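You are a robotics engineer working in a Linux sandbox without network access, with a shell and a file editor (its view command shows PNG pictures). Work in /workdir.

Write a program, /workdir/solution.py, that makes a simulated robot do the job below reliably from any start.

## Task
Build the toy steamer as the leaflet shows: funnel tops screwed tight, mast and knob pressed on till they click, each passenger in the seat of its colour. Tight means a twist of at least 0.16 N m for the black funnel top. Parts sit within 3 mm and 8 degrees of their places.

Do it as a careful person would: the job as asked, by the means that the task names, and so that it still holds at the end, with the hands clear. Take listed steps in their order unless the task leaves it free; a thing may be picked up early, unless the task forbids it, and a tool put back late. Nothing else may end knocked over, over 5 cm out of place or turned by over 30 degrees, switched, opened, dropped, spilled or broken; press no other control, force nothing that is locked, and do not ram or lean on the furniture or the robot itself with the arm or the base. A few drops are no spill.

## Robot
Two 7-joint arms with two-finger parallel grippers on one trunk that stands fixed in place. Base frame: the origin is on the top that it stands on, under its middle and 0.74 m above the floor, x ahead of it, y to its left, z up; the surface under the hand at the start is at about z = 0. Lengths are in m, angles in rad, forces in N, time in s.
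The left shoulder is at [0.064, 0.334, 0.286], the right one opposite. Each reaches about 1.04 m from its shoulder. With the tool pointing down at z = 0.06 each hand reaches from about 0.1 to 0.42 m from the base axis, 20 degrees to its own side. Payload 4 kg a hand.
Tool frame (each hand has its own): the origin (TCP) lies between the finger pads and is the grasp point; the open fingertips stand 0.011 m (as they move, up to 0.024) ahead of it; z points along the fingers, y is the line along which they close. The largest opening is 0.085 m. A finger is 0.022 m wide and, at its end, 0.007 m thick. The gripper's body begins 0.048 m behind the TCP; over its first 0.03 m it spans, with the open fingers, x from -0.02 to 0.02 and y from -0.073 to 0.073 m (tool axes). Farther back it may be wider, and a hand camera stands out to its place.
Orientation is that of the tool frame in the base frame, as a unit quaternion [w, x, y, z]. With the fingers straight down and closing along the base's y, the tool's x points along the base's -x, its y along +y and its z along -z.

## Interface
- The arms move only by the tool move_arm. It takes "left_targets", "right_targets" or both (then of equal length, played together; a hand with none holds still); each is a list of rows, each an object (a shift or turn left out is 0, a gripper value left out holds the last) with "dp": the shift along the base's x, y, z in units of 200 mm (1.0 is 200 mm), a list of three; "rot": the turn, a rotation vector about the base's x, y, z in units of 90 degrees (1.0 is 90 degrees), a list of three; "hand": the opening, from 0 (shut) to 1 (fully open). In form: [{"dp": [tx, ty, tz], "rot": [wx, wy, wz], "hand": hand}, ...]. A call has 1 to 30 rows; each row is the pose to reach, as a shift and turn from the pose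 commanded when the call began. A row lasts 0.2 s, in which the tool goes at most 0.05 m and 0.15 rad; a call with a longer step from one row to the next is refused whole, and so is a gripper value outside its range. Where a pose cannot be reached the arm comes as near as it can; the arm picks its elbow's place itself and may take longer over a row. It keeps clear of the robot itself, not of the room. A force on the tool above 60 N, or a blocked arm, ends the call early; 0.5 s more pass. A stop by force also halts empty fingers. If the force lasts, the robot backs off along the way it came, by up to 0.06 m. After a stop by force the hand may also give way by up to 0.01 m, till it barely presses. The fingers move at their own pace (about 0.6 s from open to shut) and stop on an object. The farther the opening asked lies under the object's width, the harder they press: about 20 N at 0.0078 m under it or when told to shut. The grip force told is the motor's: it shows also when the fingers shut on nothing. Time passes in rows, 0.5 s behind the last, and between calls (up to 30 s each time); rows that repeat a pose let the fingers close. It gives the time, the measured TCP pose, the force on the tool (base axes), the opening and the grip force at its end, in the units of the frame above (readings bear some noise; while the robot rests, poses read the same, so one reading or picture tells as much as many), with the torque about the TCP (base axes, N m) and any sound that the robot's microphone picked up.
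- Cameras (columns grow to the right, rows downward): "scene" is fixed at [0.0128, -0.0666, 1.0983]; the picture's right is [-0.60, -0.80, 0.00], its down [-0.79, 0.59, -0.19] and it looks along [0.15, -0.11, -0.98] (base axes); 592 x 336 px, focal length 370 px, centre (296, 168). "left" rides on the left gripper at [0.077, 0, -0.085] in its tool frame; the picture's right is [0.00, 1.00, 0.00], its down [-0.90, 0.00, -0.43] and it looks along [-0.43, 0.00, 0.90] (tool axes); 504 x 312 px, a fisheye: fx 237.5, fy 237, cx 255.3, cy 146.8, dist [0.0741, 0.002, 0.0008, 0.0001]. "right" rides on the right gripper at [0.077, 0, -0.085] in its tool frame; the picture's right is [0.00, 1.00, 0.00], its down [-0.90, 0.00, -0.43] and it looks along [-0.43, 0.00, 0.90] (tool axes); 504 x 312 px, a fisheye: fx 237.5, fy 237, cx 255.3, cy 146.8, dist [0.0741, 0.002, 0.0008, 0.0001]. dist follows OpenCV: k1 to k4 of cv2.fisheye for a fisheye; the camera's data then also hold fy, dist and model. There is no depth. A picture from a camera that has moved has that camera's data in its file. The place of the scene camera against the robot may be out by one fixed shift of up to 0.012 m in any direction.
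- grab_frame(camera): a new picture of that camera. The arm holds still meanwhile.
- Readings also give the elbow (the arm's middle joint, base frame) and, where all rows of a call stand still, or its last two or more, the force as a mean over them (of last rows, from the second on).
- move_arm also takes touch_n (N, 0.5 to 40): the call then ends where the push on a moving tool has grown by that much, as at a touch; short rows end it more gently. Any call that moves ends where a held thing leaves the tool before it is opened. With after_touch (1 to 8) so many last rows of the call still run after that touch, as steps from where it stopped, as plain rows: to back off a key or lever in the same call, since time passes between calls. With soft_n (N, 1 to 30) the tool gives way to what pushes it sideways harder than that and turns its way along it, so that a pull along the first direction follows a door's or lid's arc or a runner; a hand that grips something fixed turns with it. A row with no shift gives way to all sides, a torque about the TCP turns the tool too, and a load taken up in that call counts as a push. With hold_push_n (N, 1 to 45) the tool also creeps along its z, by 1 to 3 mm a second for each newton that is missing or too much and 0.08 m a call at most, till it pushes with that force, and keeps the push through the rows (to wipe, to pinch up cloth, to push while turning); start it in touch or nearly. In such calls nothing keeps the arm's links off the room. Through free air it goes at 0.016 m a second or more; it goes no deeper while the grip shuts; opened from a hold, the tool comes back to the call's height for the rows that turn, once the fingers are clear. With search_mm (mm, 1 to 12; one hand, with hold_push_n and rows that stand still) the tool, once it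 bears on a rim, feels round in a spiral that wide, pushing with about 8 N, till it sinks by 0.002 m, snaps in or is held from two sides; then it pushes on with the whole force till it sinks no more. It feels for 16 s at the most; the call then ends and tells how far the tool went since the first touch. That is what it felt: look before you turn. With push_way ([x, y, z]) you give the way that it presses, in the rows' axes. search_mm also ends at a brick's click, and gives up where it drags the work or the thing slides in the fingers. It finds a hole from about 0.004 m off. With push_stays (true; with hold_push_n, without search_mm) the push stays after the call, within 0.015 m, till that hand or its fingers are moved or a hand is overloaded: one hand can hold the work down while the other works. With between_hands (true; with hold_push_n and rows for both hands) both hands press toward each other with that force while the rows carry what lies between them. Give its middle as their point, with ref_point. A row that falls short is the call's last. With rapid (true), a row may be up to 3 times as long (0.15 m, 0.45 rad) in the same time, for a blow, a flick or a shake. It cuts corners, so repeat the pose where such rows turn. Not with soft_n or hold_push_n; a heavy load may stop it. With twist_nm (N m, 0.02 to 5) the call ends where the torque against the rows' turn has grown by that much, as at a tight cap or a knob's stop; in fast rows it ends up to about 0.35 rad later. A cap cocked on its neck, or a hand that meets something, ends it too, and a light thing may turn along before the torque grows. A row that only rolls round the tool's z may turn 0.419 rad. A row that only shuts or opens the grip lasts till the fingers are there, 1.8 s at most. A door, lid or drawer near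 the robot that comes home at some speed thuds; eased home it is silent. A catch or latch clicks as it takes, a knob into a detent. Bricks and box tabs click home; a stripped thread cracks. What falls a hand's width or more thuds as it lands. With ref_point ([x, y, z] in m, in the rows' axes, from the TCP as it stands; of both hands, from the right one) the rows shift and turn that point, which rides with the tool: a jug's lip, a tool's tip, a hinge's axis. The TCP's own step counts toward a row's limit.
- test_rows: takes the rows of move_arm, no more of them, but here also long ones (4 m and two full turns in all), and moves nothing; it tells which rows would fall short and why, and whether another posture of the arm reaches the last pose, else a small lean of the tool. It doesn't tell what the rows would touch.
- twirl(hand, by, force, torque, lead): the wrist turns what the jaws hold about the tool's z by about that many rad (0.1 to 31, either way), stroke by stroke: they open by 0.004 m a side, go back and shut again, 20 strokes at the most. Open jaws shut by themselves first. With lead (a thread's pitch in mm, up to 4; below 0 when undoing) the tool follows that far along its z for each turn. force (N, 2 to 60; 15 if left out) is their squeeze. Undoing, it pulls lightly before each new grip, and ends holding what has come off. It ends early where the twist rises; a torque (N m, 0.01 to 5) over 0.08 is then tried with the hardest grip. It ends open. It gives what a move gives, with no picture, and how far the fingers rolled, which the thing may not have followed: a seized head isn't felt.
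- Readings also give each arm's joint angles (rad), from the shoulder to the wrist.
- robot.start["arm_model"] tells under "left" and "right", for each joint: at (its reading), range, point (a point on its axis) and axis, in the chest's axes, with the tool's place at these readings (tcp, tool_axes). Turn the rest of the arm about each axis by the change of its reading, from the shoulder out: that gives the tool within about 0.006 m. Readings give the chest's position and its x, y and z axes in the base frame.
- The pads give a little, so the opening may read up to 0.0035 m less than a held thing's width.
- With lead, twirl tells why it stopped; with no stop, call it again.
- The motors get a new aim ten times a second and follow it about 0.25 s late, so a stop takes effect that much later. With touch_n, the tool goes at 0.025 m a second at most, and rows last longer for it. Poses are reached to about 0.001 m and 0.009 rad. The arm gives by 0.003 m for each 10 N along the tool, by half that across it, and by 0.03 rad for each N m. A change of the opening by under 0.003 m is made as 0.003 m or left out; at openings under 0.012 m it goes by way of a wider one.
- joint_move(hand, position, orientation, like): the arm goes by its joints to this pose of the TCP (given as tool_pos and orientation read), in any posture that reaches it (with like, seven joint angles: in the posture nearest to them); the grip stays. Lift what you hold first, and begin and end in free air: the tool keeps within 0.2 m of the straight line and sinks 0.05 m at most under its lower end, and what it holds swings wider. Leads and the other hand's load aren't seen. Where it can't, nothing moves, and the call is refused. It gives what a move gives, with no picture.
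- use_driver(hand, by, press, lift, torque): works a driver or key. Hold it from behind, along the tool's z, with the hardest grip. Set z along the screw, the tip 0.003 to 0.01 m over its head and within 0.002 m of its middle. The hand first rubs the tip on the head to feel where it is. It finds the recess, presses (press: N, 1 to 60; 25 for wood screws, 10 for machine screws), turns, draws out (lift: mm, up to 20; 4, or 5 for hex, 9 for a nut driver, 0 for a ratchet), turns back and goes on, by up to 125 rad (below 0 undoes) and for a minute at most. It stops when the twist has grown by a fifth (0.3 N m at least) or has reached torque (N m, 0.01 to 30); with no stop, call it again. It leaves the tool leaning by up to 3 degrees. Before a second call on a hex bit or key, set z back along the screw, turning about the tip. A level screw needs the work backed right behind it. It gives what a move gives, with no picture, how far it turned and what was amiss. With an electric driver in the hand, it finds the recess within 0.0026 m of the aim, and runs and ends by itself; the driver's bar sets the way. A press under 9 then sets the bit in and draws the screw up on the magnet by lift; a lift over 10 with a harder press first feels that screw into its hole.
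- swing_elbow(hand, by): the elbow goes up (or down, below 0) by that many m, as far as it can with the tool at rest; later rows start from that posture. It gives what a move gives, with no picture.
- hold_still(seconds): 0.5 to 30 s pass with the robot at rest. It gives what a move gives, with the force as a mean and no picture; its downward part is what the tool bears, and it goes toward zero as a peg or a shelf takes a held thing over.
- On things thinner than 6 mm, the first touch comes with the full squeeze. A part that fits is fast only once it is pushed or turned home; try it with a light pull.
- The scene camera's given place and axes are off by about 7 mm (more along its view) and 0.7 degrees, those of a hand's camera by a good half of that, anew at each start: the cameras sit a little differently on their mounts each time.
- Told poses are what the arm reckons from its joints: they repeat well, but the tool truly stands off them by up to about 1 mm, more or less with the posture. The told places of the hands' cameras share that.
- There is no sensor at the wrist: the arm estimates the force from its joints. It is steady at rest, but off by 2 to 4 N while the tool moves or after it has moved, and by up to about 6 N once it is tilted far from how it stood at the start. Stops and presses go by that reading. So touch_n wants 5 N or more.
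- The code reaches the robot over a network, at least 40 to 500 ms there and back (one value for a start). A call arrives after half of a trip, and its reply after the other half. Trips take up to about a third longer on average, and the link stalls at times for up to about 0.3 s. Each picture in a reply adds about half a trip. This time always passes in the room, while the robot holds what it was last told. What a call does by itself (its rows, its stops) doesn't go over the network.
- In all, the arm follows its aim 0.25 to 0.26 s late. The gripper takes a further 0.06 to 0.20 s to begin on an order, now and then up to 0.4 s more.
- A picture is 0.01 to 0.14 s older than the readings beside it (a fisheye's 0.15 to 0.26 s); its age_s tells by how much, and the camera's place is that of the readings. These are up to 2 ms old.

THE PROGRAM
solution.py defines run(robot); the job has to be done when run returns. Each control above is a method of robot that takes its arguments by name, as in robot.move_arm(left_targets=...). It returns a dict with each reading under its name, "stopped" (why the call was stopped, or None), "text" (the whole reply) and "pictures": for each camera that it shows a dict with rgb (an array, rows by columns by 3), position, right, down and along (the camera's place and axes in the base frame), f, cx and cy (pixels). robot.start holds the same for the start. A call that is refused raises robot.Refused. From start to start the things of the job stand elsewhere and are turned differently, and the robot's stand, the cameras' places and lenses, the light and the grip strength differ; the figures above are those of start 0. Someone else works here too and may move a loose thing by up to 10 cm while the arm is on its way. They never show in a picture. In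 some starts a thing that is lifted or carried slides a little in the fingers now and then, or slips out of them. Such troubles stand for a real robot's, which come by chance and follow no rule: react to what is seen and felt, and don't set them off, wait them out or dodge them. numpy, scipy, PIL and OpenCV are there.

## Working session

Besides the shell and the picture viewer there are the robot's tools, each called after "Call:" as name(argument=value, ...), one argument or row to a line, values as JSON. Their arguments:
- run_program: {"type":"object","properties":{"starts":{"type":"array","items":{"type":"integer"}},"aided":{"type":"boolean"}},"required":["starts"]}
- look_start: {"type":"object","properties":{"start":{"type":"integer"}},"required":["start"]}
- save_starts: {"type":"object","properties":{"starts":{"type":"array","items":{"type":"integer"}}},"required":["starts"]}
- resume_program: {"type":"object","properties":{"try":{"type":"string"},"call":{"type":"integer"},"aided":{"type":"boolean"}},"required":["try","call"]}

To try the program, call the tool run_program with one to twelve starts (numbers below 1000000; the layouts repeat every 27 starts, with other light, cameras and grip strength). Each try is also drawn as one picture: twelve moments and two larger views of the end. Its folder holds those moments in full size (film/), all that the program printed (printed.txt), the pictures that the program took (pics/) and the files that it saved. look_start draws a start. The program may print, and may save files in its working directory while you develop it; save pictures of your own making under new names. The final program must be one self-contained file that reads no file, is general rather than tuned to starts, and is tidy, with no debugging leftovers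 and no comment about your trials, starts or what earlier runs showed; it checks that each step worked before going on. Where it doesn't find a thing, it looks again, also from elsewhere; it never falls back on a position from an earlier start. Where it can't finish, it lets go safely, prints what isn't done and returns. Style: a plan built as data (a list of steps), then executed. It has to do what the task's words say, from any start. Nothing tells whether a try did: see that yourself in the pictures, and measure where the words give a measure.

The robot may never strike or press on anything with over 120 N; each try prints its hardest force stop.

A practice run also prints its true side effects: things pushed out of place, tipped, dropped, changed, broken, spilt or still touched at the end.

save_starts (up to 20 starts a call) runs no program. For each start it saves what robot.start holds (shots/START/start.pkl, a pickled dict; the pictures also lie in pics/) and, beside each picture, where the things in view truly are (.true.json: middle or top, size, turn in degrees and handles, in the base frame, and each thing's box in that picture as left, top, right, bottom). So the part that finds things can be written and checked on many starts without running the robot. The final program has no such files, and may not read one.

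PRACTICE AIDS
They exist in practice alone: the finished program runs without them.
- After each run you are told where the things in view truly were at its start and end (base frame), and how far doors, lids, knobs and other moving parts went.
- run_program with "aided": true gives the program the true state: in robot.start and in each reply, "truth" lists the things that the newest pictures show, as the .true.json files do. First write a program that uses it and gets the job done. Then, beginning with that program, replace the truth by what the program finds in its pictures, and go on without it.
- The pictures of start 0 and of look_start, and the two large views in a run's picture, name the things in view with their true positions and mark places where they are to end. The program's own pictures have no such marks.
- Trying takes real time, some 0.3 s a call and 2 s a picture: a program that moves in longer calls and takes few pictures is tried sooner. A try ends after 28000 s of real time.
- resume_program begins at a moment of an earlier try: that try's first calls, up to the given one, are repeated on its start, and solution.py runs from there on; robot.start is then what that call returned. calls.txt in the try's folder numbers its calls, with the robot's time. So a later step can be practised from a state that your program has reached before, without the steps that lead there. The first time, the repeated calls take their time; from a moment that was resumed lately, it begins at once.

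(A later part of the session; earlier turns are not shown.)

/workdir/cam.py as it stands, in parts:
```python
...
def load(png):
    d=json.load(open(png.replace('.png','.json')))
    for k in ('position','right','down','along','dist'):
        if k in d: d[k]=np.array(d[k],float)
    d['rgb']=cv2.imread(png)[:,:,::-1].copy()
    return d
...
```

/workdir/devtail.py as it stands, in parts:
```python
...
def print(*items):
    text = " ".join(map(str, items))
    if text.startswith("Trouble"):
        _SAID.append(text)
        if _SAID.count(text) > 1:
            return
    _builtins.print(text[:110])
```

Call:
run_program(
  starts=[25,1,3,8,14,20,5,11],
  aided=true,
)

```text
start 25: the program ran to its end; ended at 1265 s after 659 calls; force stops 0; side effects: none; picture: runs/017_start25/film.png
truly, at the start (base frame, m): toy steamer hull middle [0.3, -0.15, 0.069], turned -90.0 degrees; orange lifeboat middle [0.292, 0.207, 0.013], turned -90.0 degrees; orange lifeboat middle [0.292, 0.124, 0.013], turned -90.0 degrees; white saloon block middle [0.455, 0.195, 0.02], turned -90.0 degrees; blue upper deck middle [0.37, 0.195, 0.017], turned -90.0 degrees; tall wheelhouse middle [0.452, -0.423, 0.032], turned -90.0 degrees; low yellow cabin middle [0.292, 0.277, 0.019], turned -90.0 degrees; red funnel middle [0.225, 0.267, 0.022], turned -90.0 degrees; white funnel band middle [0.378, -0.423, 0.011], turned -90.0 degrees; red funnel middle [0.225, 0.195, 0.022], turned -90.0 degrees; white funnel band middle [0.304, -0.423, 0.011], turned -90.0 degrees; green lookout basket middle [0.378, -0.567, 0.013], turned -90.0 degrees; green peg passenger middle [0.304, -0.567, 0.03], turned -90.0 degrees; yellow peg passenger middle [0.23, -0.423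, 0.03], turned -90.0 degrees; purple peg passenger middle [0.23, -0.495, 0.03], turned -90.0 degrees; blue peg passenger middle [0.23, -0.567, 0.03], turned -90.0 degrees
truly, at the end (base frame, m): toy steamer hull middle [0.3, -0.15, 0.069], turned -90.0 degrees; orange lifeboat middle [0.256, -0.132, 0.048], turned -90.0 degrees; orange lifeboat middle [0.343, -0.133, 0.048], turned -90.0 degrees; white saloon block middle [0.3, -0.133, 0.055], turned -90.0 degrees; blue upper deck middle [0.3, -0.132, 0.074], turned -90.0 degrees; tall wheelhouse middle [0.3, -0.219, 0.067], turned -90.0 degrees; low yellow cabin middle [0.3, -0.047, 0.054], turned -90.0 degrees; red funnel middle [0.3, -0.102, 0.095], turned -135.0 degrees; white funnel band middle [0.3, -0.102, 0.118], turned 20.0 degrees; red funnel middle [0.3, -0.162, 0.095], turned -106.0 degrees; green lookout basket middle [0.3, -0.275, 0.12], turned -30.0 degrees; green peg passenger middle [0.257, -0.214, 0.065], turned -135.0 degrees; yellow peg passenger middle [0.342, -0.213, 0.065], turned -105.0 degrees; purple peg passenger middle [0.258, -0.049, 0.065], turned 75.0 degrees; blue peg passenger middle [0.342, -0.049, 0.065], turned 15.0 degrees; striped lifebuoy middle [0.3, 0.002, 0.046], turned -39.0 degrees
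Trouble: the right arm did not get there (out of reach).
The steamer is built.
660 calls, 1897 s, cpu 83 s

start 1: the program ran to its end; ended at 1281 s after 657 calls; force stops 0; side effects: none; picture: runs/017_start1/film.png
truly, at the start (base frame, m): toy steamer hull middle [0.313, -0.164, 0.069], turned -93.0 degrees; orange lifeboat middle [0.292, 0.207, 0.013], turned -90.0 degrees; orange lifeboat middle [0.292, 0.124, 0.013], turned -90.0 degrees; white saloon block middle [0.455, 0.195, 0.02], turned -90.0 degrees; blue upper deck middle [0.37, 0.195, 0.017], turned -90.0 degrees; tall wheelhouse middle [0.452, -0.423, 0.032], turned -90.0 degrees; low yellow cabin middle [0.292, 0.277, 0.019], turned -90.0 degrees; red funnel middle [0.128, 0.247, 0.017], turned -127.0 degrees; white funnel band middle [0.378, -0.423, 0.011], turned -90.0 degrees; red funnel middle [0.225, 0.195, 0.022], turned -90.0 degrees; white funnel band middle [0.304, -0.423, 0.011], turned -90.0 degrees; green lookout basket middle [0.378, -0.567, 0.013], turned -90.0 degrees; green peg passenger middle [0.304, -0.567, 0.03], turned -90.0 degrees; yellow peg passenger middle [0.23, -0.423, 0.03], turned -90.0 degrees; purple peg passenger middle [0.23, -0.495, 0.03], turned -90.0 degrees; blue peg passenger middle [0.23, -0.567, 0.03], turned -90.0 degrees
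truly, at the end (base frame, m): toy steamer hull middle [0.312, -0.163, 0.069], turned -92.0 degrees; orange lifeboat middle [0.269, -0.143, 0.048], turned -92.0 degrees; orange lifeboat middle [0.356, -0.147, 0.048], turned -92.0 degrees; white saloon block middle [0.312, -0.146, 0.055], turned -92.0 degrees; blue upper deck middle [0.312, -0.146, 0.074], turned -92.0 degrees; tall wheelhouse middle [0.309, -0.232, 0.067], turned -92.0 degrees; low yellow cabin middle [0.316, -0.06, 0.054], turned -92.0 degrees; red funnel middle [0.314, -0.115, 0.095], turned -69.0 degrees; white funnel band middle [0.313, -0.116, 0.118], turned 18.0 degrees; red funnel middle [0.311, -0.175, 0.095], turned -107.0 degrees; green lookout basket middle [0.306, -0.288, 0.12], turned -32.0 degrees; green peg passenger middle [0.267, -0.225, 0.065], turned 133.0 degrees; yellow peg passenger middle [0.351, -0.228, 0.065], turned -94.0 degrees; purple peg passenger middle [0.273, -0.061, 0.065], turned 73.0 degrees; blue peg passenger middle [0.358, -0.064, 0.065], turned 13.0 degrees; striped lifebuoy middle [0.318, -0.012, 0.046], turned -40.0 degrees
Trouble: the lifeboat or a thing beside it has been moved.
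Trouble: the right arm did not get there (out of reach).
The steamer is built.
658 calls, 1915 s, cpu 83 s

start 3: the program ran to its end; ended at 1502 s after 669 calls; force stops 0; side effects: none; picture: runs/017_start3/film.png
truly, at the start (base frame, m): toy steamer hull middle [0.3, -0.2, 0.069], turned -90.0 degrees; orange lifeboat middle [0.292, 0.157, 0.013], turned -90.0 degrees; orange lifeboat middle [0.292, 0.074, 0.013], turned -90.0 degrees; white saloon block middle [0.455, 0.145, 0.02], turned -90.0 degrees; blue upper deck middle [0.37, 0.145, 0.017], turned -90.0 degrees; tall wheelhouse middle [0.452, -0.473, 0.032], turned -90.0 degrees; low yellow cabin middle [0.292, 0.227, 0.019], turned -90.0 degrees; red funnel middle [0.099, 0.221, 0.017], turned -153.0 degrees; white funnel band middle [0.378, -0.473, 0.011], turned -90.0 degrees; red funnel middle [0.225, 0.145, 0.022], turned -90.0 degrees; white funnel band middle [0.304, -0.473, 0.011], turned -90.0 degrees; green lookout basket middle [0.378, -0.617, 0.013], turned -90.0 degrees; green peg passenger middle [0.304, -0.617, 0.03], turned -90.0 degrees; yellow peg passenger middle [0.23, -0.473, 0.03], turned -90.0 degrees; purple peg passenger middle [0.23, -0.545, 0.03], turned -90.0 degrees; blue peg passenger middle [0.23, -0.617, 0.03], turned -90.0 degrees
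truly, at the end (base frame, m): toy steamer hull middle [0.3, -0.2, 0.069], turned -90.0 degrees; orange lifeboat middle [0.256, -0.181, 0.048], turned -90.0 degrees; orange lifeboat middle [0.343, -0.181, 0.048], turned -90.0 degrees; white saloon block middle [0.3, -0.182, 0.055], turned -90.0 degrees; blue upper deck middle [0.3, -0.182, 0.074], turned -89.0 degrees; tall wheelhouse middle [0.299, -0.268, 0.067], turned -90.0 degrees; low yellow cabin middle [0.3, -0.096, 0.054], turned -90.0 degrees; red funnel middle [0.299, -0.152, 0.095], turned -62.0 degrees; white funnel band middle [0.299, -0.152, 0.118], turned 4.0 degrees; red funnel middle [0.3, -0.211, 0.095], turned -105.0 degrees; green lookout basket middle [0.301, -0.325, 0.12], turned -31.0 degrees; green peg passenger middle [0.258, -0.263, 0.065], turned -44.0 degrees; yellow peg passenger middle [0.342, -0.262, 0.065], turned -105.0 degrees; purple peg passenger middle [0.257, -0.099, 0.065], turned 155.0 degrees; blue peg passenger middle [0.342, -0.099, 0.065], turned 15.0 degrees; striped lifebuoy middle [0.299, -0.049, 0.046], turned -39.0 degrees
Trouble: the saloon or a thing beside it has been moved.
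Trouble: the right arm did not get there (out of reach).
The steamer is built.
670 calls, 2099 s, cpu 84 s

start 8: the program ran to its end; ended at 1500 s after 673 calls; force stops 0; side effects: none; picture: runs/017_start8/film.png
truly, at the start (base frame, m): toy steamer hull middle [0.306, -0.165, 0.069], turned -88.0 degrees; orange lifeboat middle [0.292, 0.207, 0.013], turned -90.0 degrees; orange lifeboat middle [0.292, 0.124, 0.013], turned -90.0 degrees; white saloon block middle [0.455, 0.195, 0.02], turned -90.0 degrees; blue upper deck middle [0.37, 0.195, 0.017], turned -90.0 degrees; tall wheelhouse middle [0.452, -0.423, 0.032], turned -90.0 degrees; low yellow cabin middle [0.292, 0.277, 0.019], turned -90.0 degrees; red funnel middle [0.199, 0.265, 0.022], turned -7.0 degrees; white funnel band middle [0.378, -0.423, 0.011], turned -90.0 degrees; red funnel middle [0.072, 0.225, 0.017], turned -118.0 degrees; white funnel band middle [0.304, -0.423, 0.011], turned -90.0 degrees; green lookout basket middle [0.378, -0.567, 0.013], turned -90.0 degrees; green peg passenger middle [0.304, -0.567, 0.03], turned -90.0 degrees; yellow peg passenger middle [0.23, -0.423, 0.03], turned -90.0 degrees; purple peg passenger middle [0.23, -0.495, 0.03], turned -90.0 degrees; blue peg passenger middle [0.23, -0.567, 0.03], turned -90.0 degrees
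truly, at the end (base frame, m): toy steamer hull middle [0.306, -0.165, 0.069], turned -89.0 degrees; orange lifeboat middle [0.262, -0.147, 0.048], turned -89.0 degrees; orange lifeboat middle [0.35, -0.145, 0.048], turned -88.0 degrees; white saloon block middle [0.306, -0.147, 0.055], turned -88.0 degrees; blue upper deck middle [0.306, -0.147, 0.074], turned -88.0 degrees; tall wheelhouse middle [0.307, -0.233, 0.067], turned -89.0 degrees; low yellow cabin middle [0.303, -0.061, 0.054], turned -89.0 degrees; red funnel middle [0.307, -0.177, 0.095], turned -96.0 degrees; white funnel band middle [0.305, -0.117, 0.118], turned 21.0 degrees; red funnel middle [0.305, -0.117, 0.095], turned -26.0 degrees; green lookout basket middle [0.309, -0.29, 0.12], turned -41.0 degrees; green peg passenger middle [0.266, -0.23, 0.065], turned -133.0 degrees; yellow peg passenger middle [0.35, -0.226, 0.065], turned -103.0 degrees; purple peg passenger middle [0.261, -0.066, 0.065], turned 77.0 degrees; blue peg passenger middle [0.346, -0.063, 0.065], turned 17.0 degrees; striped lifebuoy middle [0.302, -0.013, 0.046], turned -37.0 degrees
Trouble: the right arm did not get there (out of reach).
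Trouble: the basket or a thing beside it has been moved.
The steamer is built.
674 calls, 2071 s, cpu 83 s

start 14: the program ran to its end; ended at 1322 s after 651 calls; force stops 0; side effects: none; picture: runs/017_start14/film.png
truly, at the start (base frame, m): toy steamer hull middle [0.3, -0.15, 0.069], turned -90.0 degrees; orange lifeboat middle [0.292, 0.207, 0.013], turned -90.0 degrees; orange lifeboat middle [0.292, 0.124, 0.013], turned -90.0 degrees; white saloon block middle [0.455, 0.195, 0.02], turned -90.0 degrees; blue upper deck middle [0.37, 0.195, 0.017], turned -90.0 degrees; tall wheelhouse middle [0.452, -0.423, 0.032], turned -90.0 degrees; low yellow cabin middle [0.292, 0.277, 0.019], turned -90.0 degrees; red funnel middle [0.2, 0.29, 0.022], turned -34.0 degrees; white funnel band middle [0.378, -0.423, 0.011], turned -90.0 degrees; red funnel middle [0.225, 0.195, 0.022], turned -90.0 degrees; white funnel band middle [0.304, -0.423, 0.011], turned -90.0 degrees; green lookout basket middle [0.378, -0.567, 0.013], turned -90.0 degrees; green peg passenger middle [0.304, -0.567, 0.03], turned -90.0 degrees; yellow peg passenger middle [0.23, -0.423, 0.03], turned -90.0 degrees; purple peg passenger middle [0.23, -0.495, 0.03], turned -90.0 degrees; blue peg passenger middle [0.23, -0.567, 0.03], turned -90.0 degrees
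truly, at the end (base frame, m): toy steamer hull middle [0.298, -0.149, 0.069], turned -90.0 degrees; orange lifeboat middle [0.254, -0.132, 0.048], turned -90.0 degrees; orange lifeboat middle [0.342, -0.131, 0.048], turned -90.0 degrees; white saloon block middle [0.298, -0.132, 0.055], turned -90.0 degrees; blue upper deck middle [0.298, -0.132, 0.074], turned -90.0 degrees; tall wheelhouse middle [0.298, -0.218, 0.067], turned -90.0 degrees; low yellow cabin middle [0.298, -0.046, 0.054], turned -90.0 degrees; red funnel middle [0.298, -0.102, 0.095], turned -84.0 degrees; white funnel band middle [0.298, -0.101, 0.118], turned 21.0 degrees; red funnel middle [0.298, -0.161, 0.095], turned -105.0 degrees; green lookout basket middle [0.299, -0.274, 0.12], turned -30.0 degrees; green peg passenger middle [0.256, -0.212, 0.065], turned -135.0 degrees; yellow peg passenger middle [0.34, -0.212, 0.065], turned -106.0 degrees; purple peg passenger middle [0.256, -0.048, 0.065], turned 75.0 degrees; blue peg passenger middle [0.341, -0.048, 0.065], turned 0.0 degrees; striped lifebuoy middle [0.299, 0.002, 0.046], turned -39.0 degrees
Trouble: the right arm did not get there (out of reach).
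The steamer is built.
652 calls, 1885 s, cpu 83 s

start 20: the program ran to its end; ended at 1362 s after 666 calls; force stops 0; side effects: none; picture: runs/017_start20/film.png
truly, at the start (base frame, m): toy steamer hull middle [0.3, -0.15, 0.069], turned -90.0 degrees; orange lifeboat middle [0.292, 0.207, 0.013], turned -90.0 degrees; orange lifeboat middle [0.292, 0.124, 0.013], turned -90.0 degrees; white saloon block middle [0.455, 0.195, 0.02], turned -90.0 degrees; blue upper deck middle [0.37, 0.195, 0.017], turned -90.0 degrees; tall wheelhouse middle [0.452, -0.423, 0.032], turned -90.0 degrees; low yellow cabin middle [0.292, 0.277, 0.019], turned -90.0 degrees; red funnel middle [0.071, 0.22, 0.017], turned -157.0 degrees; white funnel band middle [0.378, -0.423, 0.011], turned -90.0 degrees; red funnel middle [0.225, 0.195, 0.022], turned -90.0 degrees; white funnel band middle [0.304, -0.423, 0.011], turned -90.0 degrees; green lookout basket middle [0.378, -0.567, 0.013], turned -90.0 degrees; green peg passenger middle [0.304, -0.567, 0.03], turned -90.0 degrees; yellow peg passenger middle [0.23, -0.423, 0.03], turned -90.0 degrees; purple peg passenger middle [0.23, -0.495, 0.03], turned -90.0 degrees; blue peg passenger middle [0.23, -0.567, 0.03], turned -90.0 degrees
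truly, at the end (base frame, m): toy steamer hull middle [0.3, -0.15, 0.069], turned -90.0 degrees; orange lifeboat middle [0.256, -0.131, 0.048], turned -90.0 degrees; orange lifeboat middle [0.343, -0.131, 0.048], turned -90.0 degrees; white saloon block middle [0.3, -0.132, 0.055], turned -90.0 degrees; blue upper deck middle [0.3, -0.132, 0.074], turned -90.0 degrees; tall wheelhouse middle [0.299, -0.218, 0.067], turned -90.0 degrees; low yellow cabin middle [0.3, -0.046, 0.054], turned -90.0 degrees; red funnel middle [0.299, -0.102, 0.095], turned -67.0 degrees; white funnel band middle [0.299, -0.102, 0.118], turned 21.0 degrees; red funnel middle [0.3, -0.161, 0.095], turned -104.0 degrees; green lookout basket middle [0.3, -0.274, 0.12], turned -17.0 degrees; green peg passenger middle [0.257, -0.213, 0.065], turned -135.0 degrees; yellow peg passenger middle [0.343, -0.213, 0.065], turned -105.0 degrees; purple peg passenger middle [0.257, -0.05, 0.065], turned 75.0 degrees; blue peg passenger middle [0.341, -0.048, 0.065], turned 15.0 degrees; striped lifebuoy middle [0.299, 0.001, 0.046], turned -36.0 degrees
Trouble: the right arm did not get there (out of reach).
The steamer is built.
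667 calls, 1954 s, cpu 87 s

start 5: the program ran to its end; ended at 239 s after 94 calls; force stops 0; side effects: none; picture: runs/017_start5/film.png
truly, at the start (base frame, m): toy steamer hull middle [0.3, -0.1, 0.069], turned -90.0 degrees; orange lifeboat middle [0.292, 0.257, 0.013], turned -90.0 degrees; orange lifeboat middle [0.292, 0.174, 0.013], turned -90.0 degrees; white saloon block middle [0.455, 0.245, 0.02], turned -90.0 degrees; blue upper deck middle [0.37, 0.245, 0.017], turned -90.0 degrees; tall wheelhouse middle [0.452, -0.373, 0.032], turned -90.0 degrees; low yellow cabin middle [0.292, 0.327, 0.019], turned -90.0 degrees; red funnel middle [0.153, 0.358, 0.017], turned 180.0 degrees; white funnel band middle [0.378, -0.373, 0.011], turned -90.0 degrees; red funnel middle [0.225, 0.245, 0.022], turned -90.0 degrees; white funnel band middle [0.304, -0.373, 0.011], turned -90.0 degrees; green lookout basket middle [0.378, -0.517, 0.013], turned -90.0 degrees; green peg passenger middle [0.304, -0.517, 0.03], turned -90.0 degrees; yellow peg passenger middle [0.23, -0.373, 0.03], turned -90.0 degrees; purple peg passenger middle [0.23, -0.445, 0.03], turned -90.0 degrees; blue peg passenger middle [0.23, -0.517, 0.03], turned -90.0 degrees
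truly, at the end (base frame, m): toy steamer hull middle [0.3, -0.1, 0.069], turned -90.0 degrees; orange lifeboat middle [0.258, 0.182, 0.013], turned -90.0 degrees; orange lifeboat middle [0.343, -0.082, 0.048], turned -90.0 degrees; white saloon block middle [0.455, 0.245, 0.02], turned -90.0 degrees; blue upper deck middle [0.37, 0.245, 0.017], turned -90.0 degrees; tall wheelhouse middle [0.452, -0.373, 0.032], turned -90.0 degrees; low yellow cabin middle [0.292, 0.327, 0.019], turned -90.0 degrees; red funnel middle [0.153, 0.358, 0.017], turned 180.0 degrees; white funnel band middle [0.378, -0.373, 0.011], turned -90.0 degrees; red funnel middle [0.225, 0.245, 0.022], turned -90.0 degrees; white funnel band middle [0.304, -0.373, 0.011], turned -90.0 degrees; green lookout basket middle [0.378, -0.517, 0.013], turned -90.0 degrees; green peg passenger middle [0.304, -0.517, 0.03], turned -90.0 degrees; yellow peg passenger middle [0.23, -0.373, 0.03], turned -90.0 degrees; purple peg passenger middle [0.23, -0.445, 0.03], turned -90.0 degrees; blue peg passenger middle [0.23, -0.517, 0.03], turned -90.0 degrees
Trouble: the lifeboat or a thing beside it has been moved.
Trouble: there is no room to take the lifeboat.
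Not mounted: lifeboat, saloon, upper deck, cabin, wheelhouse, funnel, funnel, funnel band, funnel band, funnel
95 calls, 343 s, cpu 48 s

start 11: the program ran to its end; ended at 600 s after 318 calls; force stops 0; side effects: ts band1 is still touched; picture: runs/017_start11/film.png
truly, at the start (base frame, m): toy steamer hull middle [0.307, -0.155, 0.069], turned -88.0 degrees; orange lifeboat middle [0.292, 0.207, 0.013], turned -90.0 degrees; orange lifeboat middle [0.292, 0.124, 0.013], turned -90.0 degrees; white saloon block middle [0.455, 0.195, 0.02], turned -90.0 degrees; blue upper deck middle [0.37, 0.195, 0.017], turned -90.0 degrees; tall wheelhouse middle [0.452, -0.423, 0.032], turned -90.0 degrees; low yellow cabin middle [0.292, 0.277, 0.019], turned -90.0 degrees; red funnel middle [0.204, 0.283, 0.022], turned -13.0 degrees; white funnel band middle [0.378, -0.423, 0.011], turned -90.0 degrees; red funnel middle [0.135, 0.202, 0.017], turned -19.0 degrees; white funnel band middle [0.304, -0.423, 0.011], turned -90.0 degrees; green lookout basket middle [0.378, -0.567, 0.013], turned -90.0 degrees; green peg passenger middle [0.304, -0.567, 0.03], turned -90.0 degrees; yellow peg passenger middle [0.23, -0.423, 0.03], turned -90.0 degrees; purple peg passenger middle [0.23, -0.495, 0.03], turned -90.0 degrees; blue peg passenger middle [0.23, -0.567, 0.03], turned -90.0 degrees
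truly, at the end (base frame, m): toy steamer hull middle [0.307, -0.155, 0.069], turned -88.0 degrees; orange lifeboat middle [0.351, -0.136, 0.048], turned -89.0 degrees; orange lifeboat middle [0.264, -0.139, 0.048], turned -88.0 degrees; white saloon block middle [0.307, -0.138, 0.055], turned -88.0 degrees; blue upper deck middle [0.307, -0.138, 0.074], turned -88.0 degrees; tall wheelhouse middle [0.31, -0.223, 0.067], turned -88.0 degrees; low yellow cabin middle [0.304, -0.051, 0.054], turned -89.0 degrees; red funnel middle [0.307, -0.107, 0.095], turned -86.0 degrees; white funnel band middle [0.378, -0.423, 0.011], turned -90.0 degrees; red funnel middle [0.308, -0.168, 0.095], turned -78.0 degrees; white funnel band middle [0.289, -0.6, 0.282], turned -73.0 degrees; green lookout basket middle [0.378, -0.567, 0.013], turned -90.0 degrees; green peg passenger middle [0.304, -0.567, 0.03], turned -90.0 degrees; yellow peg passenger middle [0.23, -0.423, 0.03], turned -90.0 degrees; purple peg passenger middle [0.23, -0.495, 0.03], turned -90.0 degrees; blue peg passenger middle [0.23, -0.567, 0.03], turned -90.0 degrees
Trouble: the lifeboat was not where it had been.
Trouble: the funnel band cannot be mounted as it is held.
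Trouble: there is no free spot for the funnel band.
Not mounted: funnel band, funnel band, funnel top, funnel top, lifebuoy, mast, basket, knob, blue passenger, p
319 calls, 814 s, cpu 90 s
```

View /workdir/runs/017_start25/film.png

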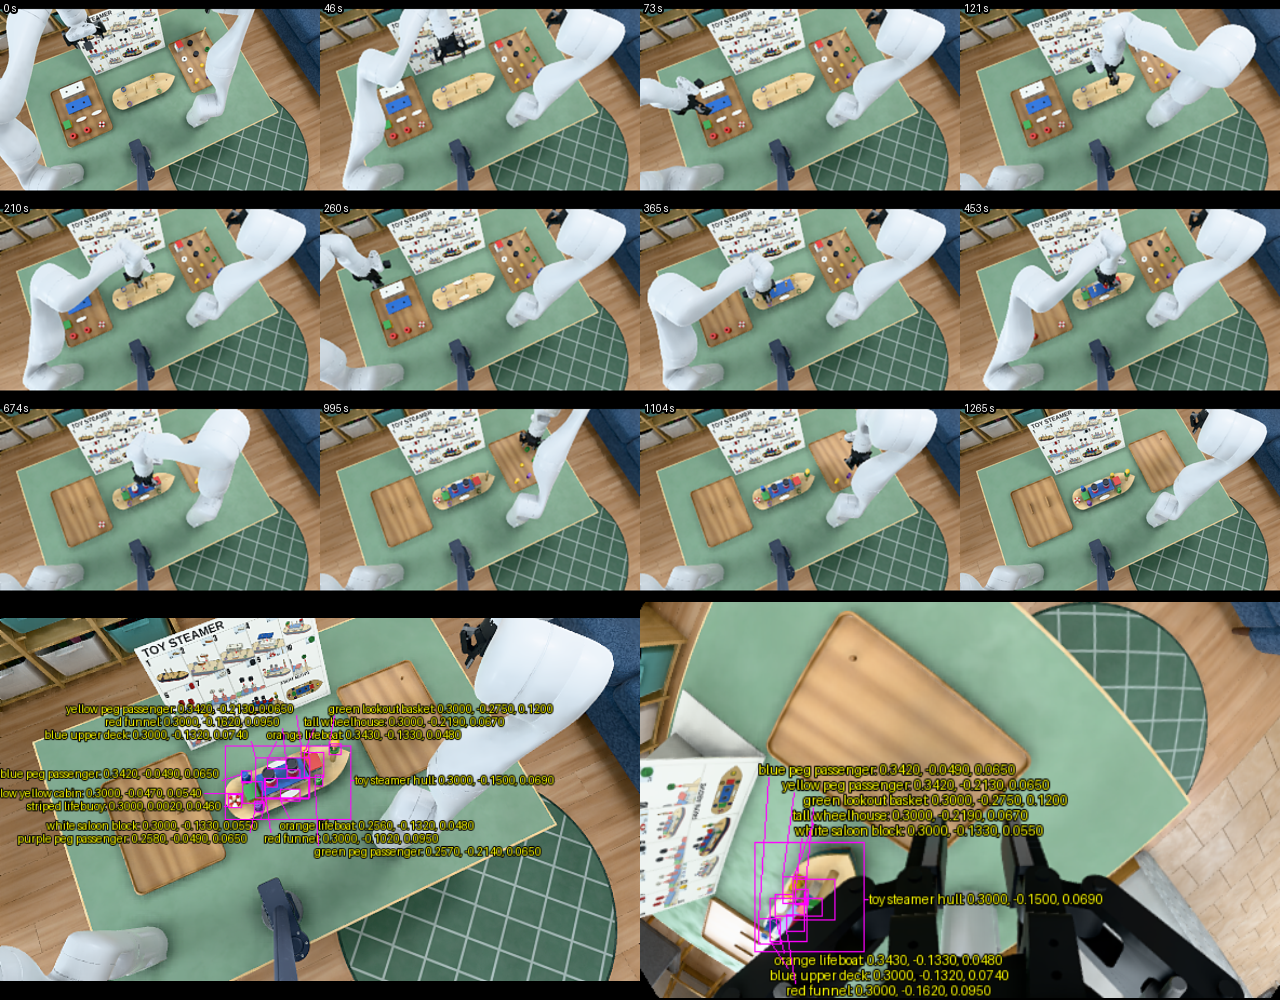

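```bash
cd /workdir; cp solution.py sol_017.py; sed -n '/===== funnel top/,$p' runs/017_start25/dbg.txt | grep -v " cross \| hull \| look \| line up\| shut " | cut -c1-130; ls runs/017_start25; tail -c 1500 runs/017_start25/printed.txt
```

```text
 348 ===== funnel top (12, 0)
 348 grip right [ 378.06 -494.25   35.2 ] yaw -15.00 lean -0.00 open 54.00 cost 0.00
 348 grip right [ 300.2  -161.64  154.2 ] yaw 29.94 lean -0.00 open 54.00 cost 0.00
 362 gripped [-0.16 -0.36  0.  ] [0.73 e0.67 c1.00]
 366 in hand [-0.02 -0.03  0.1 ] [0.73 e0.68 c1.00]
 370 in hand [-0.03  0.02 -0.02] [0.73 e0.69 c1.00]
 372   >> move_arm None stopped in row 4 (right hand): the force on the tool changed by as much as was asked; the commanded pose n
 372 lowered 8.98 [ 0.32 -0.11 -0.  ]
 373 twirl None 14.17 6 [ 300.08 -161.44  156.19] [-0.23, 0.24, 0.18]
 375   >> twirl None the twist at the wrist rose to the torque asked for
 375 twirl the twist at the wrist rose to the torque asked for 5.01 4 [ 300.28 -161.54  153.89] [-0.36, 0.16, 0.11]
 377   >> twirl None the twist at the wrist rose to the torque asked for
 377 twirl the twist at the wrist rose to the torque asked for 3.39 4 [ 299.78 -161.64  155.19] [-0.21, 0.54, 0.09]
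 380 standing [-0.   -0.01 -0.48] [0.84 e0.90 c0.94]
 380 ===== funnel top (-48, 0)
 380 grip right [ 452.29 -494.97   35.2 ] yaw -45.00 lean -0.00 open 54.00 cost 0.05
 380 grip right [ 300.15 -101.47  154.2 ] yaw 44.96 lean -0.00 open 54.00 cost 0.05
 392 gripped [ 0.07 -0.34 -0.  ] [0.72 e0.80 c1.00]
 396 in hand [-0.01 -0.03  0.03] [0.73 e0.72 c1.00]
 400 in hand [ 0.    0.   -0.02] [0.73 e0.66 c0.99]
 402   >> move_arm None stopped in row 4 (right hand): the force on the tool changed by as much as was asked; the commanded pose n
 402 lowered 8.34 [ 0.14  0.06 -0.  ]
 403 twirl None 14.17 6 [ 299.88 -101.22  155.74] [-0.18, 0.08, 0.24]
 405   >> twirl None the twist at the wrist rose to the torque asked for
 405 twirl the twist at the wrist rose to the torque asked for 5.39 5 [ 300.08 -101.22  155.34] [-0.4, 0.27, 0.13]
 407   >> twirl None the twist at the wrist rose to the torque asked for
 407 twirl the twist at the wrist rose to the torque asked for 0.04 2 [ 299.88 -101.32  156.34] [-0.28, 0.38, 0.2]
 410 standing [-0.01 -0.   -0.45] [0.84 e0.83 c0.77]
 410 ===== lifebuoy (-150, 0)
 410 grip left [229.41 125.81  33.23] yaw 30.00 lean 20.00 open 57.00 cost 1.58
 410 grip left [301.55   6.38  68.23] yaw 74.93 lean 20.00 open 57.00 cost 1.58
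 423 gripped [-0.38 -0.18  0.  ] [0.60 e0.71 c0.78]
 427 in hand [ 0.01 -0.01 -0.12] [0.60 e0.73 c0.81]
 431 in hand [ 0.01 -0.13  0.32] [0.60 e0.75 c0.79]
 433   >> move_arm None stopped in row 8 (left hand): the force on the tool changed by as much as was asked; the commanded pose no
 433 lowered -0.57 [-0.66 -0.35 -0.  ]
 437 standing [-0.14  0.03 -0.38] [0.80 e0.69 c0.81]
 437 ===== mast (125, 0)
 437 grip right [ 453.5  -567.29   80.88] yaw -45.00 lean 5.00 open 40.00 cost 0.20
 437 grip right [ 301.35 -274.22  115.88] yaw 14.86 lean 5.00 open 40.00 cost 0.20
 450 gripped [-0.23 -0.6  -0.01] [0.47 e0.66 c0.45]
 454 in hand [-0.06  0.25 -0.08] [0.47 e0.80 c0.42]
 458 in hand [-0.03  0.16 -0.07] [0.48 e0.82 c0.38]
 460   >> move_arm None stopped in row 4 (right hand): the force on the tool changed by as much as was asked; the commanded pose n
 460 lowered 1.12 [-0.19 -0.09 -0.  ]
 461   >> move_arm snap None
 462 pushed True
 465 TROUBLE the right arm did not get there (out of reach)
 468 standing [-0.1   0.14 -0.25] [0.92 e0.90 c1.00]
 468 ===== basket (125, 0)
 468 grip right [ 377.65 -566.16   32.45] yaw -45.00 lean -0.00 open 51.00 cost 0.00
 468 grip right [ 300.32 -274.23  139.45] yaw 14.99 lean -0.00 open 51.00 cost 0.00
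 480 gripped [ 0.1  -0.34  0.  ] [0.73 e0.68 c0.85]
 484 in hand [-0.01 -0.04  0.14] [0.76 e0.70 c1.00]
 488 in hand [-0.   -0.02 -0.11] [0.76 e0.71 c1.00]
 490   >> move_arm None stopped in row 14 (right hand): the force on the tool changed by as much as was asked; the commanded pose 
 490 lowered 0.53 [ 0.67 -0.08 -0.  ]
 494 standing [0.03 0.05 0.04] [0.87 e0.80 c0.94]
 494 ===== knob (125, 0)
 494 grip right [ 304.33 -494.22   32.82] yaw -45.00 lean -0.00 open 45.00 cost 0.20
 494 grip right [ 300.41 -274.74  177.52] yaw 14.98 lean -0.00 open 45.00 cost 0.20
 508 gripped [-0.53 -0.22  0.  ] [0.56 e0.72 c0.99]
 512 in hand [-0.01 -0.13 -0.41] [0.56 e0.96 c1.00]
 516 in hand [ 0.   -0.01  0.06] [0.56 e0.96 c1.00]
 518 lowered 0.00 [-0.18 -0.19 -0.14]
 519   >> move_arm snap None
 520 pushed True
 523 TROUBLE the right arm did not get there (out of reach)
 526 standing [-0.02  0.13 -1.44] [1.00 e0.92 c0.98]
 526 ===== blue passenger (-101, 42)
 526 grip right [ 230.42 -567.68   44.82] yaw -90.00 lean 5.00 open 42.00 cost 1.88
 526 grip right [343.77 -47.85  79.82] yaw 15.04 lean 5.00 open 42.00 cost 1.88
 539 gripped [ 0.06 -0.45  0.01] [0.61 e0.75 c0.83]
 543 in hand [-0.01  0.08 -0.28] [0.61 e0.80 c0.81]
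 547 in hand [-0.   -0.03  0.01] [0.61 e0.77 c0.84]
 549 lowered -2.50 [-0.28 -0.4   1.78]
 553 standing [ 0.04 -0.03 -0.22] [0.86 e0.80 c0.85]
 553 ===== purple passenger (-101, -42)
 553 grip right [ 233.56 -494.47   45.48] yaw 0.00 lean 10.00 open 42.00 cost 2.40
 553 grip right [255.26 -47.7   80.48] yaw 164.92 lean 10.00 open 42.00 cost 2.40
 565 gripped [-0.16 -0.39 -0.01] [0.61 e0.84 c0.62]
 571 in hand [ 0.   -0.05  0.03] [0.63 e0.75 c0.91]
 575 in hand [ 0.   -0.1   0.01] [0.63 e0.77 c0.86]
 577   >> move_arm None stopped in row 4 (right hand): the force on the tool changed by as much as was asked; the commanded pose n
 577 lowered -0.10 [ 0.37  0.08 -0.  ]
 581 standing [-0.01  0.04  0.31] [0.88 e0.84 c0.82]
 581 ===== yellow passenger (63, 42)
 581 grip right [ 233.87 -422.36   45.48] yaw 0.00 lean 10.00 open 42.00 cost 3.06
 581 grip right [ 344.7  -212.66   80.48] yaw -14.92 lean 10.00 open 42.00 cost 3.06
 595 gripped [ 0.21 -0.38 -0.01] [0.61 e0.77 c0.64]
 601 in hand [-0.04  0.05 -0.04] [0.61 e0.74 c0.88]
 605 in hand [0.   0.03 0.02] [0.60 e0.74 c0.86]
 607   >> move_arm None stopped in row 4 (right hand): the force on the tool changed by as much as was asked; the commanded pose n
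 607 lowered -0.00 [ 0.14 -0.22 -0.  ]
 611 standing [ 0.04  0.06 -0.14] [0.86 e0.80 c0.99]
 611 ===== green passenger (63, -42)
 611 grip right [ 304.05 -566.49   43.95] yaw 0.00 lean -0.00 open 42.00 cost 0.03
 611 grip right [420.   -74.46  38.95] yaw 29.99 lean -0.00 open 42.00 cost 0.03
 623 gripped [-0.56 -0.31 -0.  ] [0.59 e0.76 c0.66]
 626   >> move_arm None stopped in row 11 (right hand): the force on the tool changed by as much as was asked; the commanded pose 
 628 grip left [419.67 -78.13  40.48] yaw -90.01 lean 10.00 open 42.00 cost 2.32
 628 grip left [ 255.36 -212.91   80.48] yaw -165.01 lean 10.00 open 42.00 cost 2.32
 641 gripped [-0.23 -0.29  0.01] [0.63 e0.84 c0.71]
 647 in hand [-0.   -0.2  -0.08] [0.65 e0.76 c0.78]
 651 in hand [ 0.04 -0.02  0.22] [0.64 e0.72 c0.76]
 653 lowered -2.50 [ 0.3  -0.34  2.01]
 657 standing [ 0.01 -0.1  -1.01] [0.86 e0.80 c0.79]
calls.txt
dbg.txt
film
film.png
log.pkl
pics
printed.txt
solution.py
Trouble: the right arm did not get there (out of reach).
The steamer is built.
660 calls, 1897 s, cpu 83 s
```

```bash
cd /workdir && cat > lg.py <<'E'
# usage: lg.py run first last [side]
import pickle,sys,numpy as np
np.set_printoptions(precision=1,suppress=True,linewidth=200)
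log=pickle.load(open(f'/workdir/runs/{sys.argv[1]}/log.pkl','rb'));h=sys.argv[4] if len(sys.argv)>4 else 'right'
for i in range(int(sys.argv[2]),int(sys.argv[3])+1):
    n,a,r=log[i]
    if not isinstance(r,dict) or h+'_tool_pos' not in r: print(i,n,r if isinstance(r,str) else '');continue
    rows=a.get(h+'_targets');d=np.array(rows[-1]['dp'])*200 if rows else ''
    print(i,n,d,{k:v for k,v in a.items() if k in('touch_n','by')},np.array(r[h+'_tool_pos'])*1000,'F',np.array(r[h+'_ft_force']),'w%.1f'%(r[h+'_grip_width']*1000),r.get('heard'),str(r['stopped'])[:int(sys.argv[5]) if len(sys.argv)>5 else 20])
E
python lg.py 017_start25 459 465 right 200; python lg.py 017_start25 517 523; for s in 1 3 8 14 20; do grep -A3 "===== \(mast\|knob\)\|lowered" runs/017_start$s/dbg.txt | grep "snap\|pushed\|pressed" | tr '\n' ';' | cut -c1-200; echo; done; grep -c felt runs/017*/dbg.txt | tr '\n' ' '
```

```text
459 move_arm [ 0.1  0.1 -0.1] {} [ 302.1 -274.2  131.8] F [0.9 0.3 1.7] w15.6 None None
460 move_arm [ -0.  -0. -15.] {'touch_n': 6} [ 301.9 -274.3  117.9] F [1.2 1.4 2.5] w15.6 None stopped in row 4 (right hand): the force on the tool changed by as much as was asked; the commanded pose now lies on the row's line, as far along as the tool got
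461 move_arm [ -0.  -0. -10.] {'touch_n': 25} [ 302.8 -273.9  112.4] F [-0.6  0.6 16.8] w15.6 snap None
462 hold_still  {} [ 302.8 -273.9  112.3] F [-0.7  0.6 16.9] w15.6 None None
463 move_arm [0. 0. 0.] {} [ 302.8 -273.9  112.3] F [1.3 1.  2.9] w23.5 None None
464 move_arm [ 0.  0. 92.] {} [ 301.8 -274.2  199.8] F [1.5 0.7 1.5] w23.5 None None
465 hold_still  {} [ 301.7 -274.3  199.6] F [1.5 0.7 1.5] w23.5 None None
517 move_arm [-0.2  0.  -0.1] {} [ 300.7 -274.8  191. ] F [0.9 0.4 2.2] w20.4 None None
518 move_arm [ -0.   -0.  -12.3] {'touch_n': 6} [ 300.6 -274.7  178.7] F [1.1 0.5 1.7] w20.4 None None
519 move_arm [ -0.  -0. -10.] {'touch_n': 25} [ 301.4 -274.6  173.6] F [ 1.   0.9 13.2] w20.4 snap None
520 hold_still  {} [ 301.4 -274.6  173.5] F [ 1.   1.  13.3] w20.4 None None
521 move_arm [0. 0. 0.] {} [ 301.5 -274.6  173.5] F [2.3 0.6 1.7] w29.6 None None
522 move_arm [ 0.   0.  43.7] {} [ 300.6 -274.6  212.5] F [1.2 0.4 0.1] w29.6 None None
523 hold_still  {} [ 300.1 -274.3  212.6] F [ 1.3  0.3 -0.2] w29.6 None None
 459   >> move_arm snap None; 460 pushed True; 517   >> move_arm snap None; 518 pushed True;

 470   >> move_arm snap None; 471 pushed True; 528   >> move_arm snap None; 529 pushed True;

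 466   >> move_arm snap None; 467 pushed True; 533   >> move_arm snap None; 534 pushed True;

 451   >> move_arm snap None; 452 pushed True; 509   >> move_arm snap None; 510 pushed True;

 466   >> move_arm snap None; 467 pushed True; 524   >> move_arm snap None; 525 pushed True;

runs/017_start1/dbg.txt:0 runs/017_start11/dbg.txt:0 runs/017_start14/dbg.txt:0 runs/017_start20/dbg.txt:0 runs/017_start25/dbg.txt:1 runs/017_start3/dbg.txt:0 runs/017_start5/dbg.txt:0 runs/017_start8/dbg.txt:1 
```

```bash
cd /workdir && sed -n '/===== lifeboat (-18, -44)/,$p' runs/017_start5/dbg.txt | grep -v " cross " | cut -c1-130 | head -20; echo; sed -n '/===== funnel band/,$p' runs/017_start11/dbg.txt | grep -v " cross " | cut -c1-130 | head -24; python slides.py 017_start25 017_start1 017_start3 017_start8 017_start14 017_start20 017_start11 | cut -c1-150
```

```text
  82 ===== lifeboat (-18, -44)
  82 grip left [292.96 258.65  33.91] yaw -90.24 lean -0.00 open 43.00 cost 2.79
  82 grip left [256.69 -80.4   68.91] yaw -90.15 lean -0.00 open 43.00 cost 2.79
  88 look lifeboat [-0.86 -1.21  0.  ] [1.00 e0.96 c0.83]
  92 follow lifeboat [-33.58 -74.49   0.  ] [0.83 e0.99 c0.87]
  92 look lifeboat [-33.58 -74.49   0.  ] [0.83 e0.99 c0.87]
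  92 TROUBLE the lifeboat or a thing beside it has been moved
  93 TROUBLE there is no room to take the lifeboat
  93 TROUBLE there is no room to take the lifeboat
  93 TROUBLE there is no room to take the lifeboat
  93 TROUBLE there is no room to take the lifeboat
  93 TROUBLE there is no room to take the lifeboat
  93 TROUBLE there is no room to take the lifeboat
  93 TROUBLE there is no room to take the lifeboat

 298 ===== funnel band (12, 0)
 298 grip right [ 306.5  -425.     32.57] yaw -60.00 lean 5.00 open 54.00 cost 0.09
 298 grip right [ 309.06 -166.89  139.57] yaw 31.51 lean 5.00 open 54.00 cost 0.09
 304 look funnel band [-0.7   0.27  0.  ] [1.00 e0.94 c0.97]
 308 look funnel band [-0.5  -0.16  0.  ] [1.00 e0.93 c0.90]
 311 shut 28.10 [-0.08  0.44 -0.1 ]
 312 gripped [ 0.09 -0.14 -0.  ] [0.62 e0.92 c0.76]
 316 hull [1.11 0.91 0.  ] 0.32 [0.76 e0.92 c0.82]
 316 in hand [0.01 0.04 3.21] [0.62 e0.80 c0.96]
 316 TROUBLE the funnel band cannot be mounted as it is held
 317 TROUBLE there is no free spot for the funnel band
 317 TROUBLE there is no free spot for the funnel band
 317 TROUBLE there is no free spot for the funnel band
 317 TROUBLE there is no free spot for the funnel band
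 317 TROUBLE there is no free spot for the funnel band
 317 TROUBLE there is no free spot for the funnel band
 317 TROUBLE there is no free spot for the funnel band
 317 TROUBLE there is no free spot for the funnel band
-- 017_start25
69 joint_move left orange lifeboat slid [1.86 0.06 0.6 ] tilt 0 0 lean 0
310 move_arm right white funnel band slid [-0.22  0.66  0.52] tilt 0 3 lean 5
316 move_arm right white funnel band slid [-1.01  0.17  0.  ] tilt 3 0 lean 4
-- 017_start1
-- 017_start3
-- 017_start8
311 move_arm right white funnel band slid [3.05 0.31 0.15] tilt 0 1 lean 5
-- 017_start14
-- 017_start20
87 joint_move left orange lifeboat slid [-0.4 -1.6  1.1] tilt 0 0 lean 0
-- 017_start11
314 joint_move right white funnel band slid [-0.1  -0.17 -3.5 ] tilt 0 0 lean 5
318 joint_move right white funnel band slid [-0.15  0.66 -0.07] tilt 1 4 lean 0
```

```bash
cd /workdir && cat > tw.py <<'E'
import pickle,sys,numpy as np
for run in sys.argv[1:]:
    log=pickle.load(open(f'/workdir/runs/{run}/log.pkl','rb'));out=[]
    for i,(n,a,r) in enumerate(log):
        if n=='twirl':
            h=a['hand'];p=np.array(r[h+'_tool_pos'])
            f=lambda r:[(x['yaw'],x.get('foot_top_z')) for x in r.get('truth',[]) if 'funnel top' in x['name'] and np.hypot(*(np.array(x['centre'])-p)[:2])<0.02]
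            out.append(f"{i}: roll {r.get('fingers rolled')} {'T' if r['stopped'] else '-'} tz {r[h+'_wrist_torque'][2]} {f(log[i-1][2])}->{f(r)}")
    print(run);print('\n'.join(out))
E
python tw.py 017_start25 017_start1 017_start3 017_start8 | cut -c1-150; python - <<'E'
import pickle
log=pickle.load(open('/workdir/runs/017_start25/log.pkl','rb'))
print(log[375][2]['text'][:900])
E
sed -n '/===== funnel band/,/===== funnel top/p' runs/017_start8/dbg.txt | grep -v " cross \| look " | cut -c1-110 | head -26
```

```text
017_start25
373: roll 14.172 - tz 0.18 []->[]
375: roll 5.009 T tz 0.11 []->[]
377: roll 3.386 T tz 0.09 []->[]
403: roll 14.172 - tz 0.24 [(0.0, [0.133, 0.155])]->[(-90.0, [0.126, 0.148])]
405: roll 5.393 T tz 0.13 [(-90.0, [0.126, 0.148])]->[(-6.0, [0.124, 0.146])]
407: roll 0.035 T tz 0.2 [(-6.0, [0.124, 0.146])]->[(-6.0, [0.124, 0.146])]
017_start1
371: roll 14.172 - tz 0.18 []->[]
373: roll 5.009 T tz 0.05 []->[]
375: roll 0.017 T tz -0.2 []->[]
401: roll 14.172 - tz -0.03 []->[]
403: roll 5.079 T tz -0.07 []->[]
405: roll 1.03 T tz 0.02 []->[]
017_start3
382: roll 14.172 - tz -0.05 []->[]
384: roll 4.904 T tz -0.01 []->[]
386: roll 0.035 T tz -0.05 []->[]
412: roll 14.172 - tz 0.11 []->[]
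414: roll 5.393 T tz 0.11 []->[]
416: roll 5.76 T tz 0.04 []->[]
017_start8
378: roll 14.172 - tz 0.05 []->[]
380: roll 4.765 T tz 0.03 []->[]
382: roll 0.017 T tz -0.02 []->[]
408: roll 14.172 - tz 0.13 []->[]
410: roll 5.201 T tz 0.06 []->[]
412: roll 1.257 T tz 0.16 []->[]
t: 712.9
left_tool_pos: [0.2894, 0.6, 0.3001]
left_orientation: [-0.001, 0.907, 0.422, 0.002]
left_ft_force: [-0.1, 2.6, -1.0]
left_mean force: [-0.06, 2.65, -0.94]
left_wrist_torque: [-0.19, 0.0, -0.22]
left_grip_width: 0.0381
left_gripper_force: 0.1
left_joint angles: [-0.815, 0.124, 0.063, 1.749, -0.007, 1.265, 0.009]
left_elbow: [0.092, 0.3719, 0.7029]
right_tool_pos: [0.3, -0.162, 0.1547]
right_orientation: [-0.004, 0.857, 0.516, 0.002]
right_ft_force: [0.8, 0.6, 0.0]
right_mean force: [0.89, 0.48, 0.04]
right_wrist_torque: [-0.36, 0.16, 0.11]
right_grip_width: 0.0445
right_gripper_force: 0.0
right_joint angles: [0.3, 0.218, -0.349, 2.204, 0.099, 0.73, 0.37]
right_elbow: [0.1471, -0.309, 0.697]
chest position: [-0.0, 0.0001, 0.2859]
chest axes: [[1.0, 0.0, 0.0], [0.0, 1.0, 0.0], [0.0, 0.0, 1.0]]
fingers rolled: 5.009
strokes: 4
stopped: the twist at the wrist rose to the torque aske
 292 ===== funnel band (12, 0)
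 292 grip right [ 305.5  -423.73   32.57] yaw -60.00 lean 5.00 open 54.00 cost 0.10
 292 grip right [ 308.08 -176.61  139.57] yaw 31.55 lean 5.00 open 54.00 cost 0.10
 304 shut 28.70 [-0.17  0.24  0.34]
 305 gripped [ 0.27 -0.38 -0.  ] [0.66 e0.92 c0.78]
 309 hull [0.38 0.19 0.  ] 0.09 [0.77 e0.92 c0.84]
 309 in hand [-0.02  0.03 -0.04] [0.66 e0.75 c0.99]
 309 line up [ 0.99  0.58 -0.46] [ 0.   -0.    0.09] [0.04 0.38 0.12]
 313 hull [0.28 0.06 0.  ] -0.09 [0.64 e0.92 c0.83]
 313 in hand [-0.   -0.11 -3.77] [0.64 e0.66 c1.00]
 313 line up [0.09 0.13 3.91] [ 0.    0.   -0.09] [ 0.15 -0.09 -0.12]
 315   >> move_arm None stopped in row 4 (right hand): the force on the tool changed by as much as was asked; 
 315 lowered 22.37 [-0.04 -0.53 -0.  ]
 318 hull [-0.   -0.07  0.  ] 0.01 [0.64 e0.92 c0.84]
 318 in hand [ 0.01  0.02 -0.09] [0.64 e0.69 c1.00]
 318 line up [-0.1   0.01  0.29] [-0.   -0.    0.01] [-0.04 -0.13  0.1 ]
 320   >> move_arm None stopped in row 3 (right hand): the force on the tool changed by as much as was asked; 
 320 lowered 22.09 [ 0.46  0.06 -0.  ]
 321   >> move_arm None stopped in row 3 (right hand): it sank and bears again, or is held from two sides; the
 321 felt -4.11
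 325 hull [-0.11 -0.04  0.  ] 0.00 [0.64 e0.90 c0.85]
 325 standing [-0.03  0.05  0.07] [0.51 e0.75 c1.00]
 325 ===== funnel band (-48, 0)
 325 grip right [ 377.87 -422.7    31.7 ] yaw -60.00 lean -0.00 open 54.00 cost 0.03
 325 grip right [ 305.72 -117.27  138.7 ] yaw 46.56 lean -0.00 open 54.00 cost 0.03
 338 shut 28.70 [ 0.57 -0.1   0.23]
```

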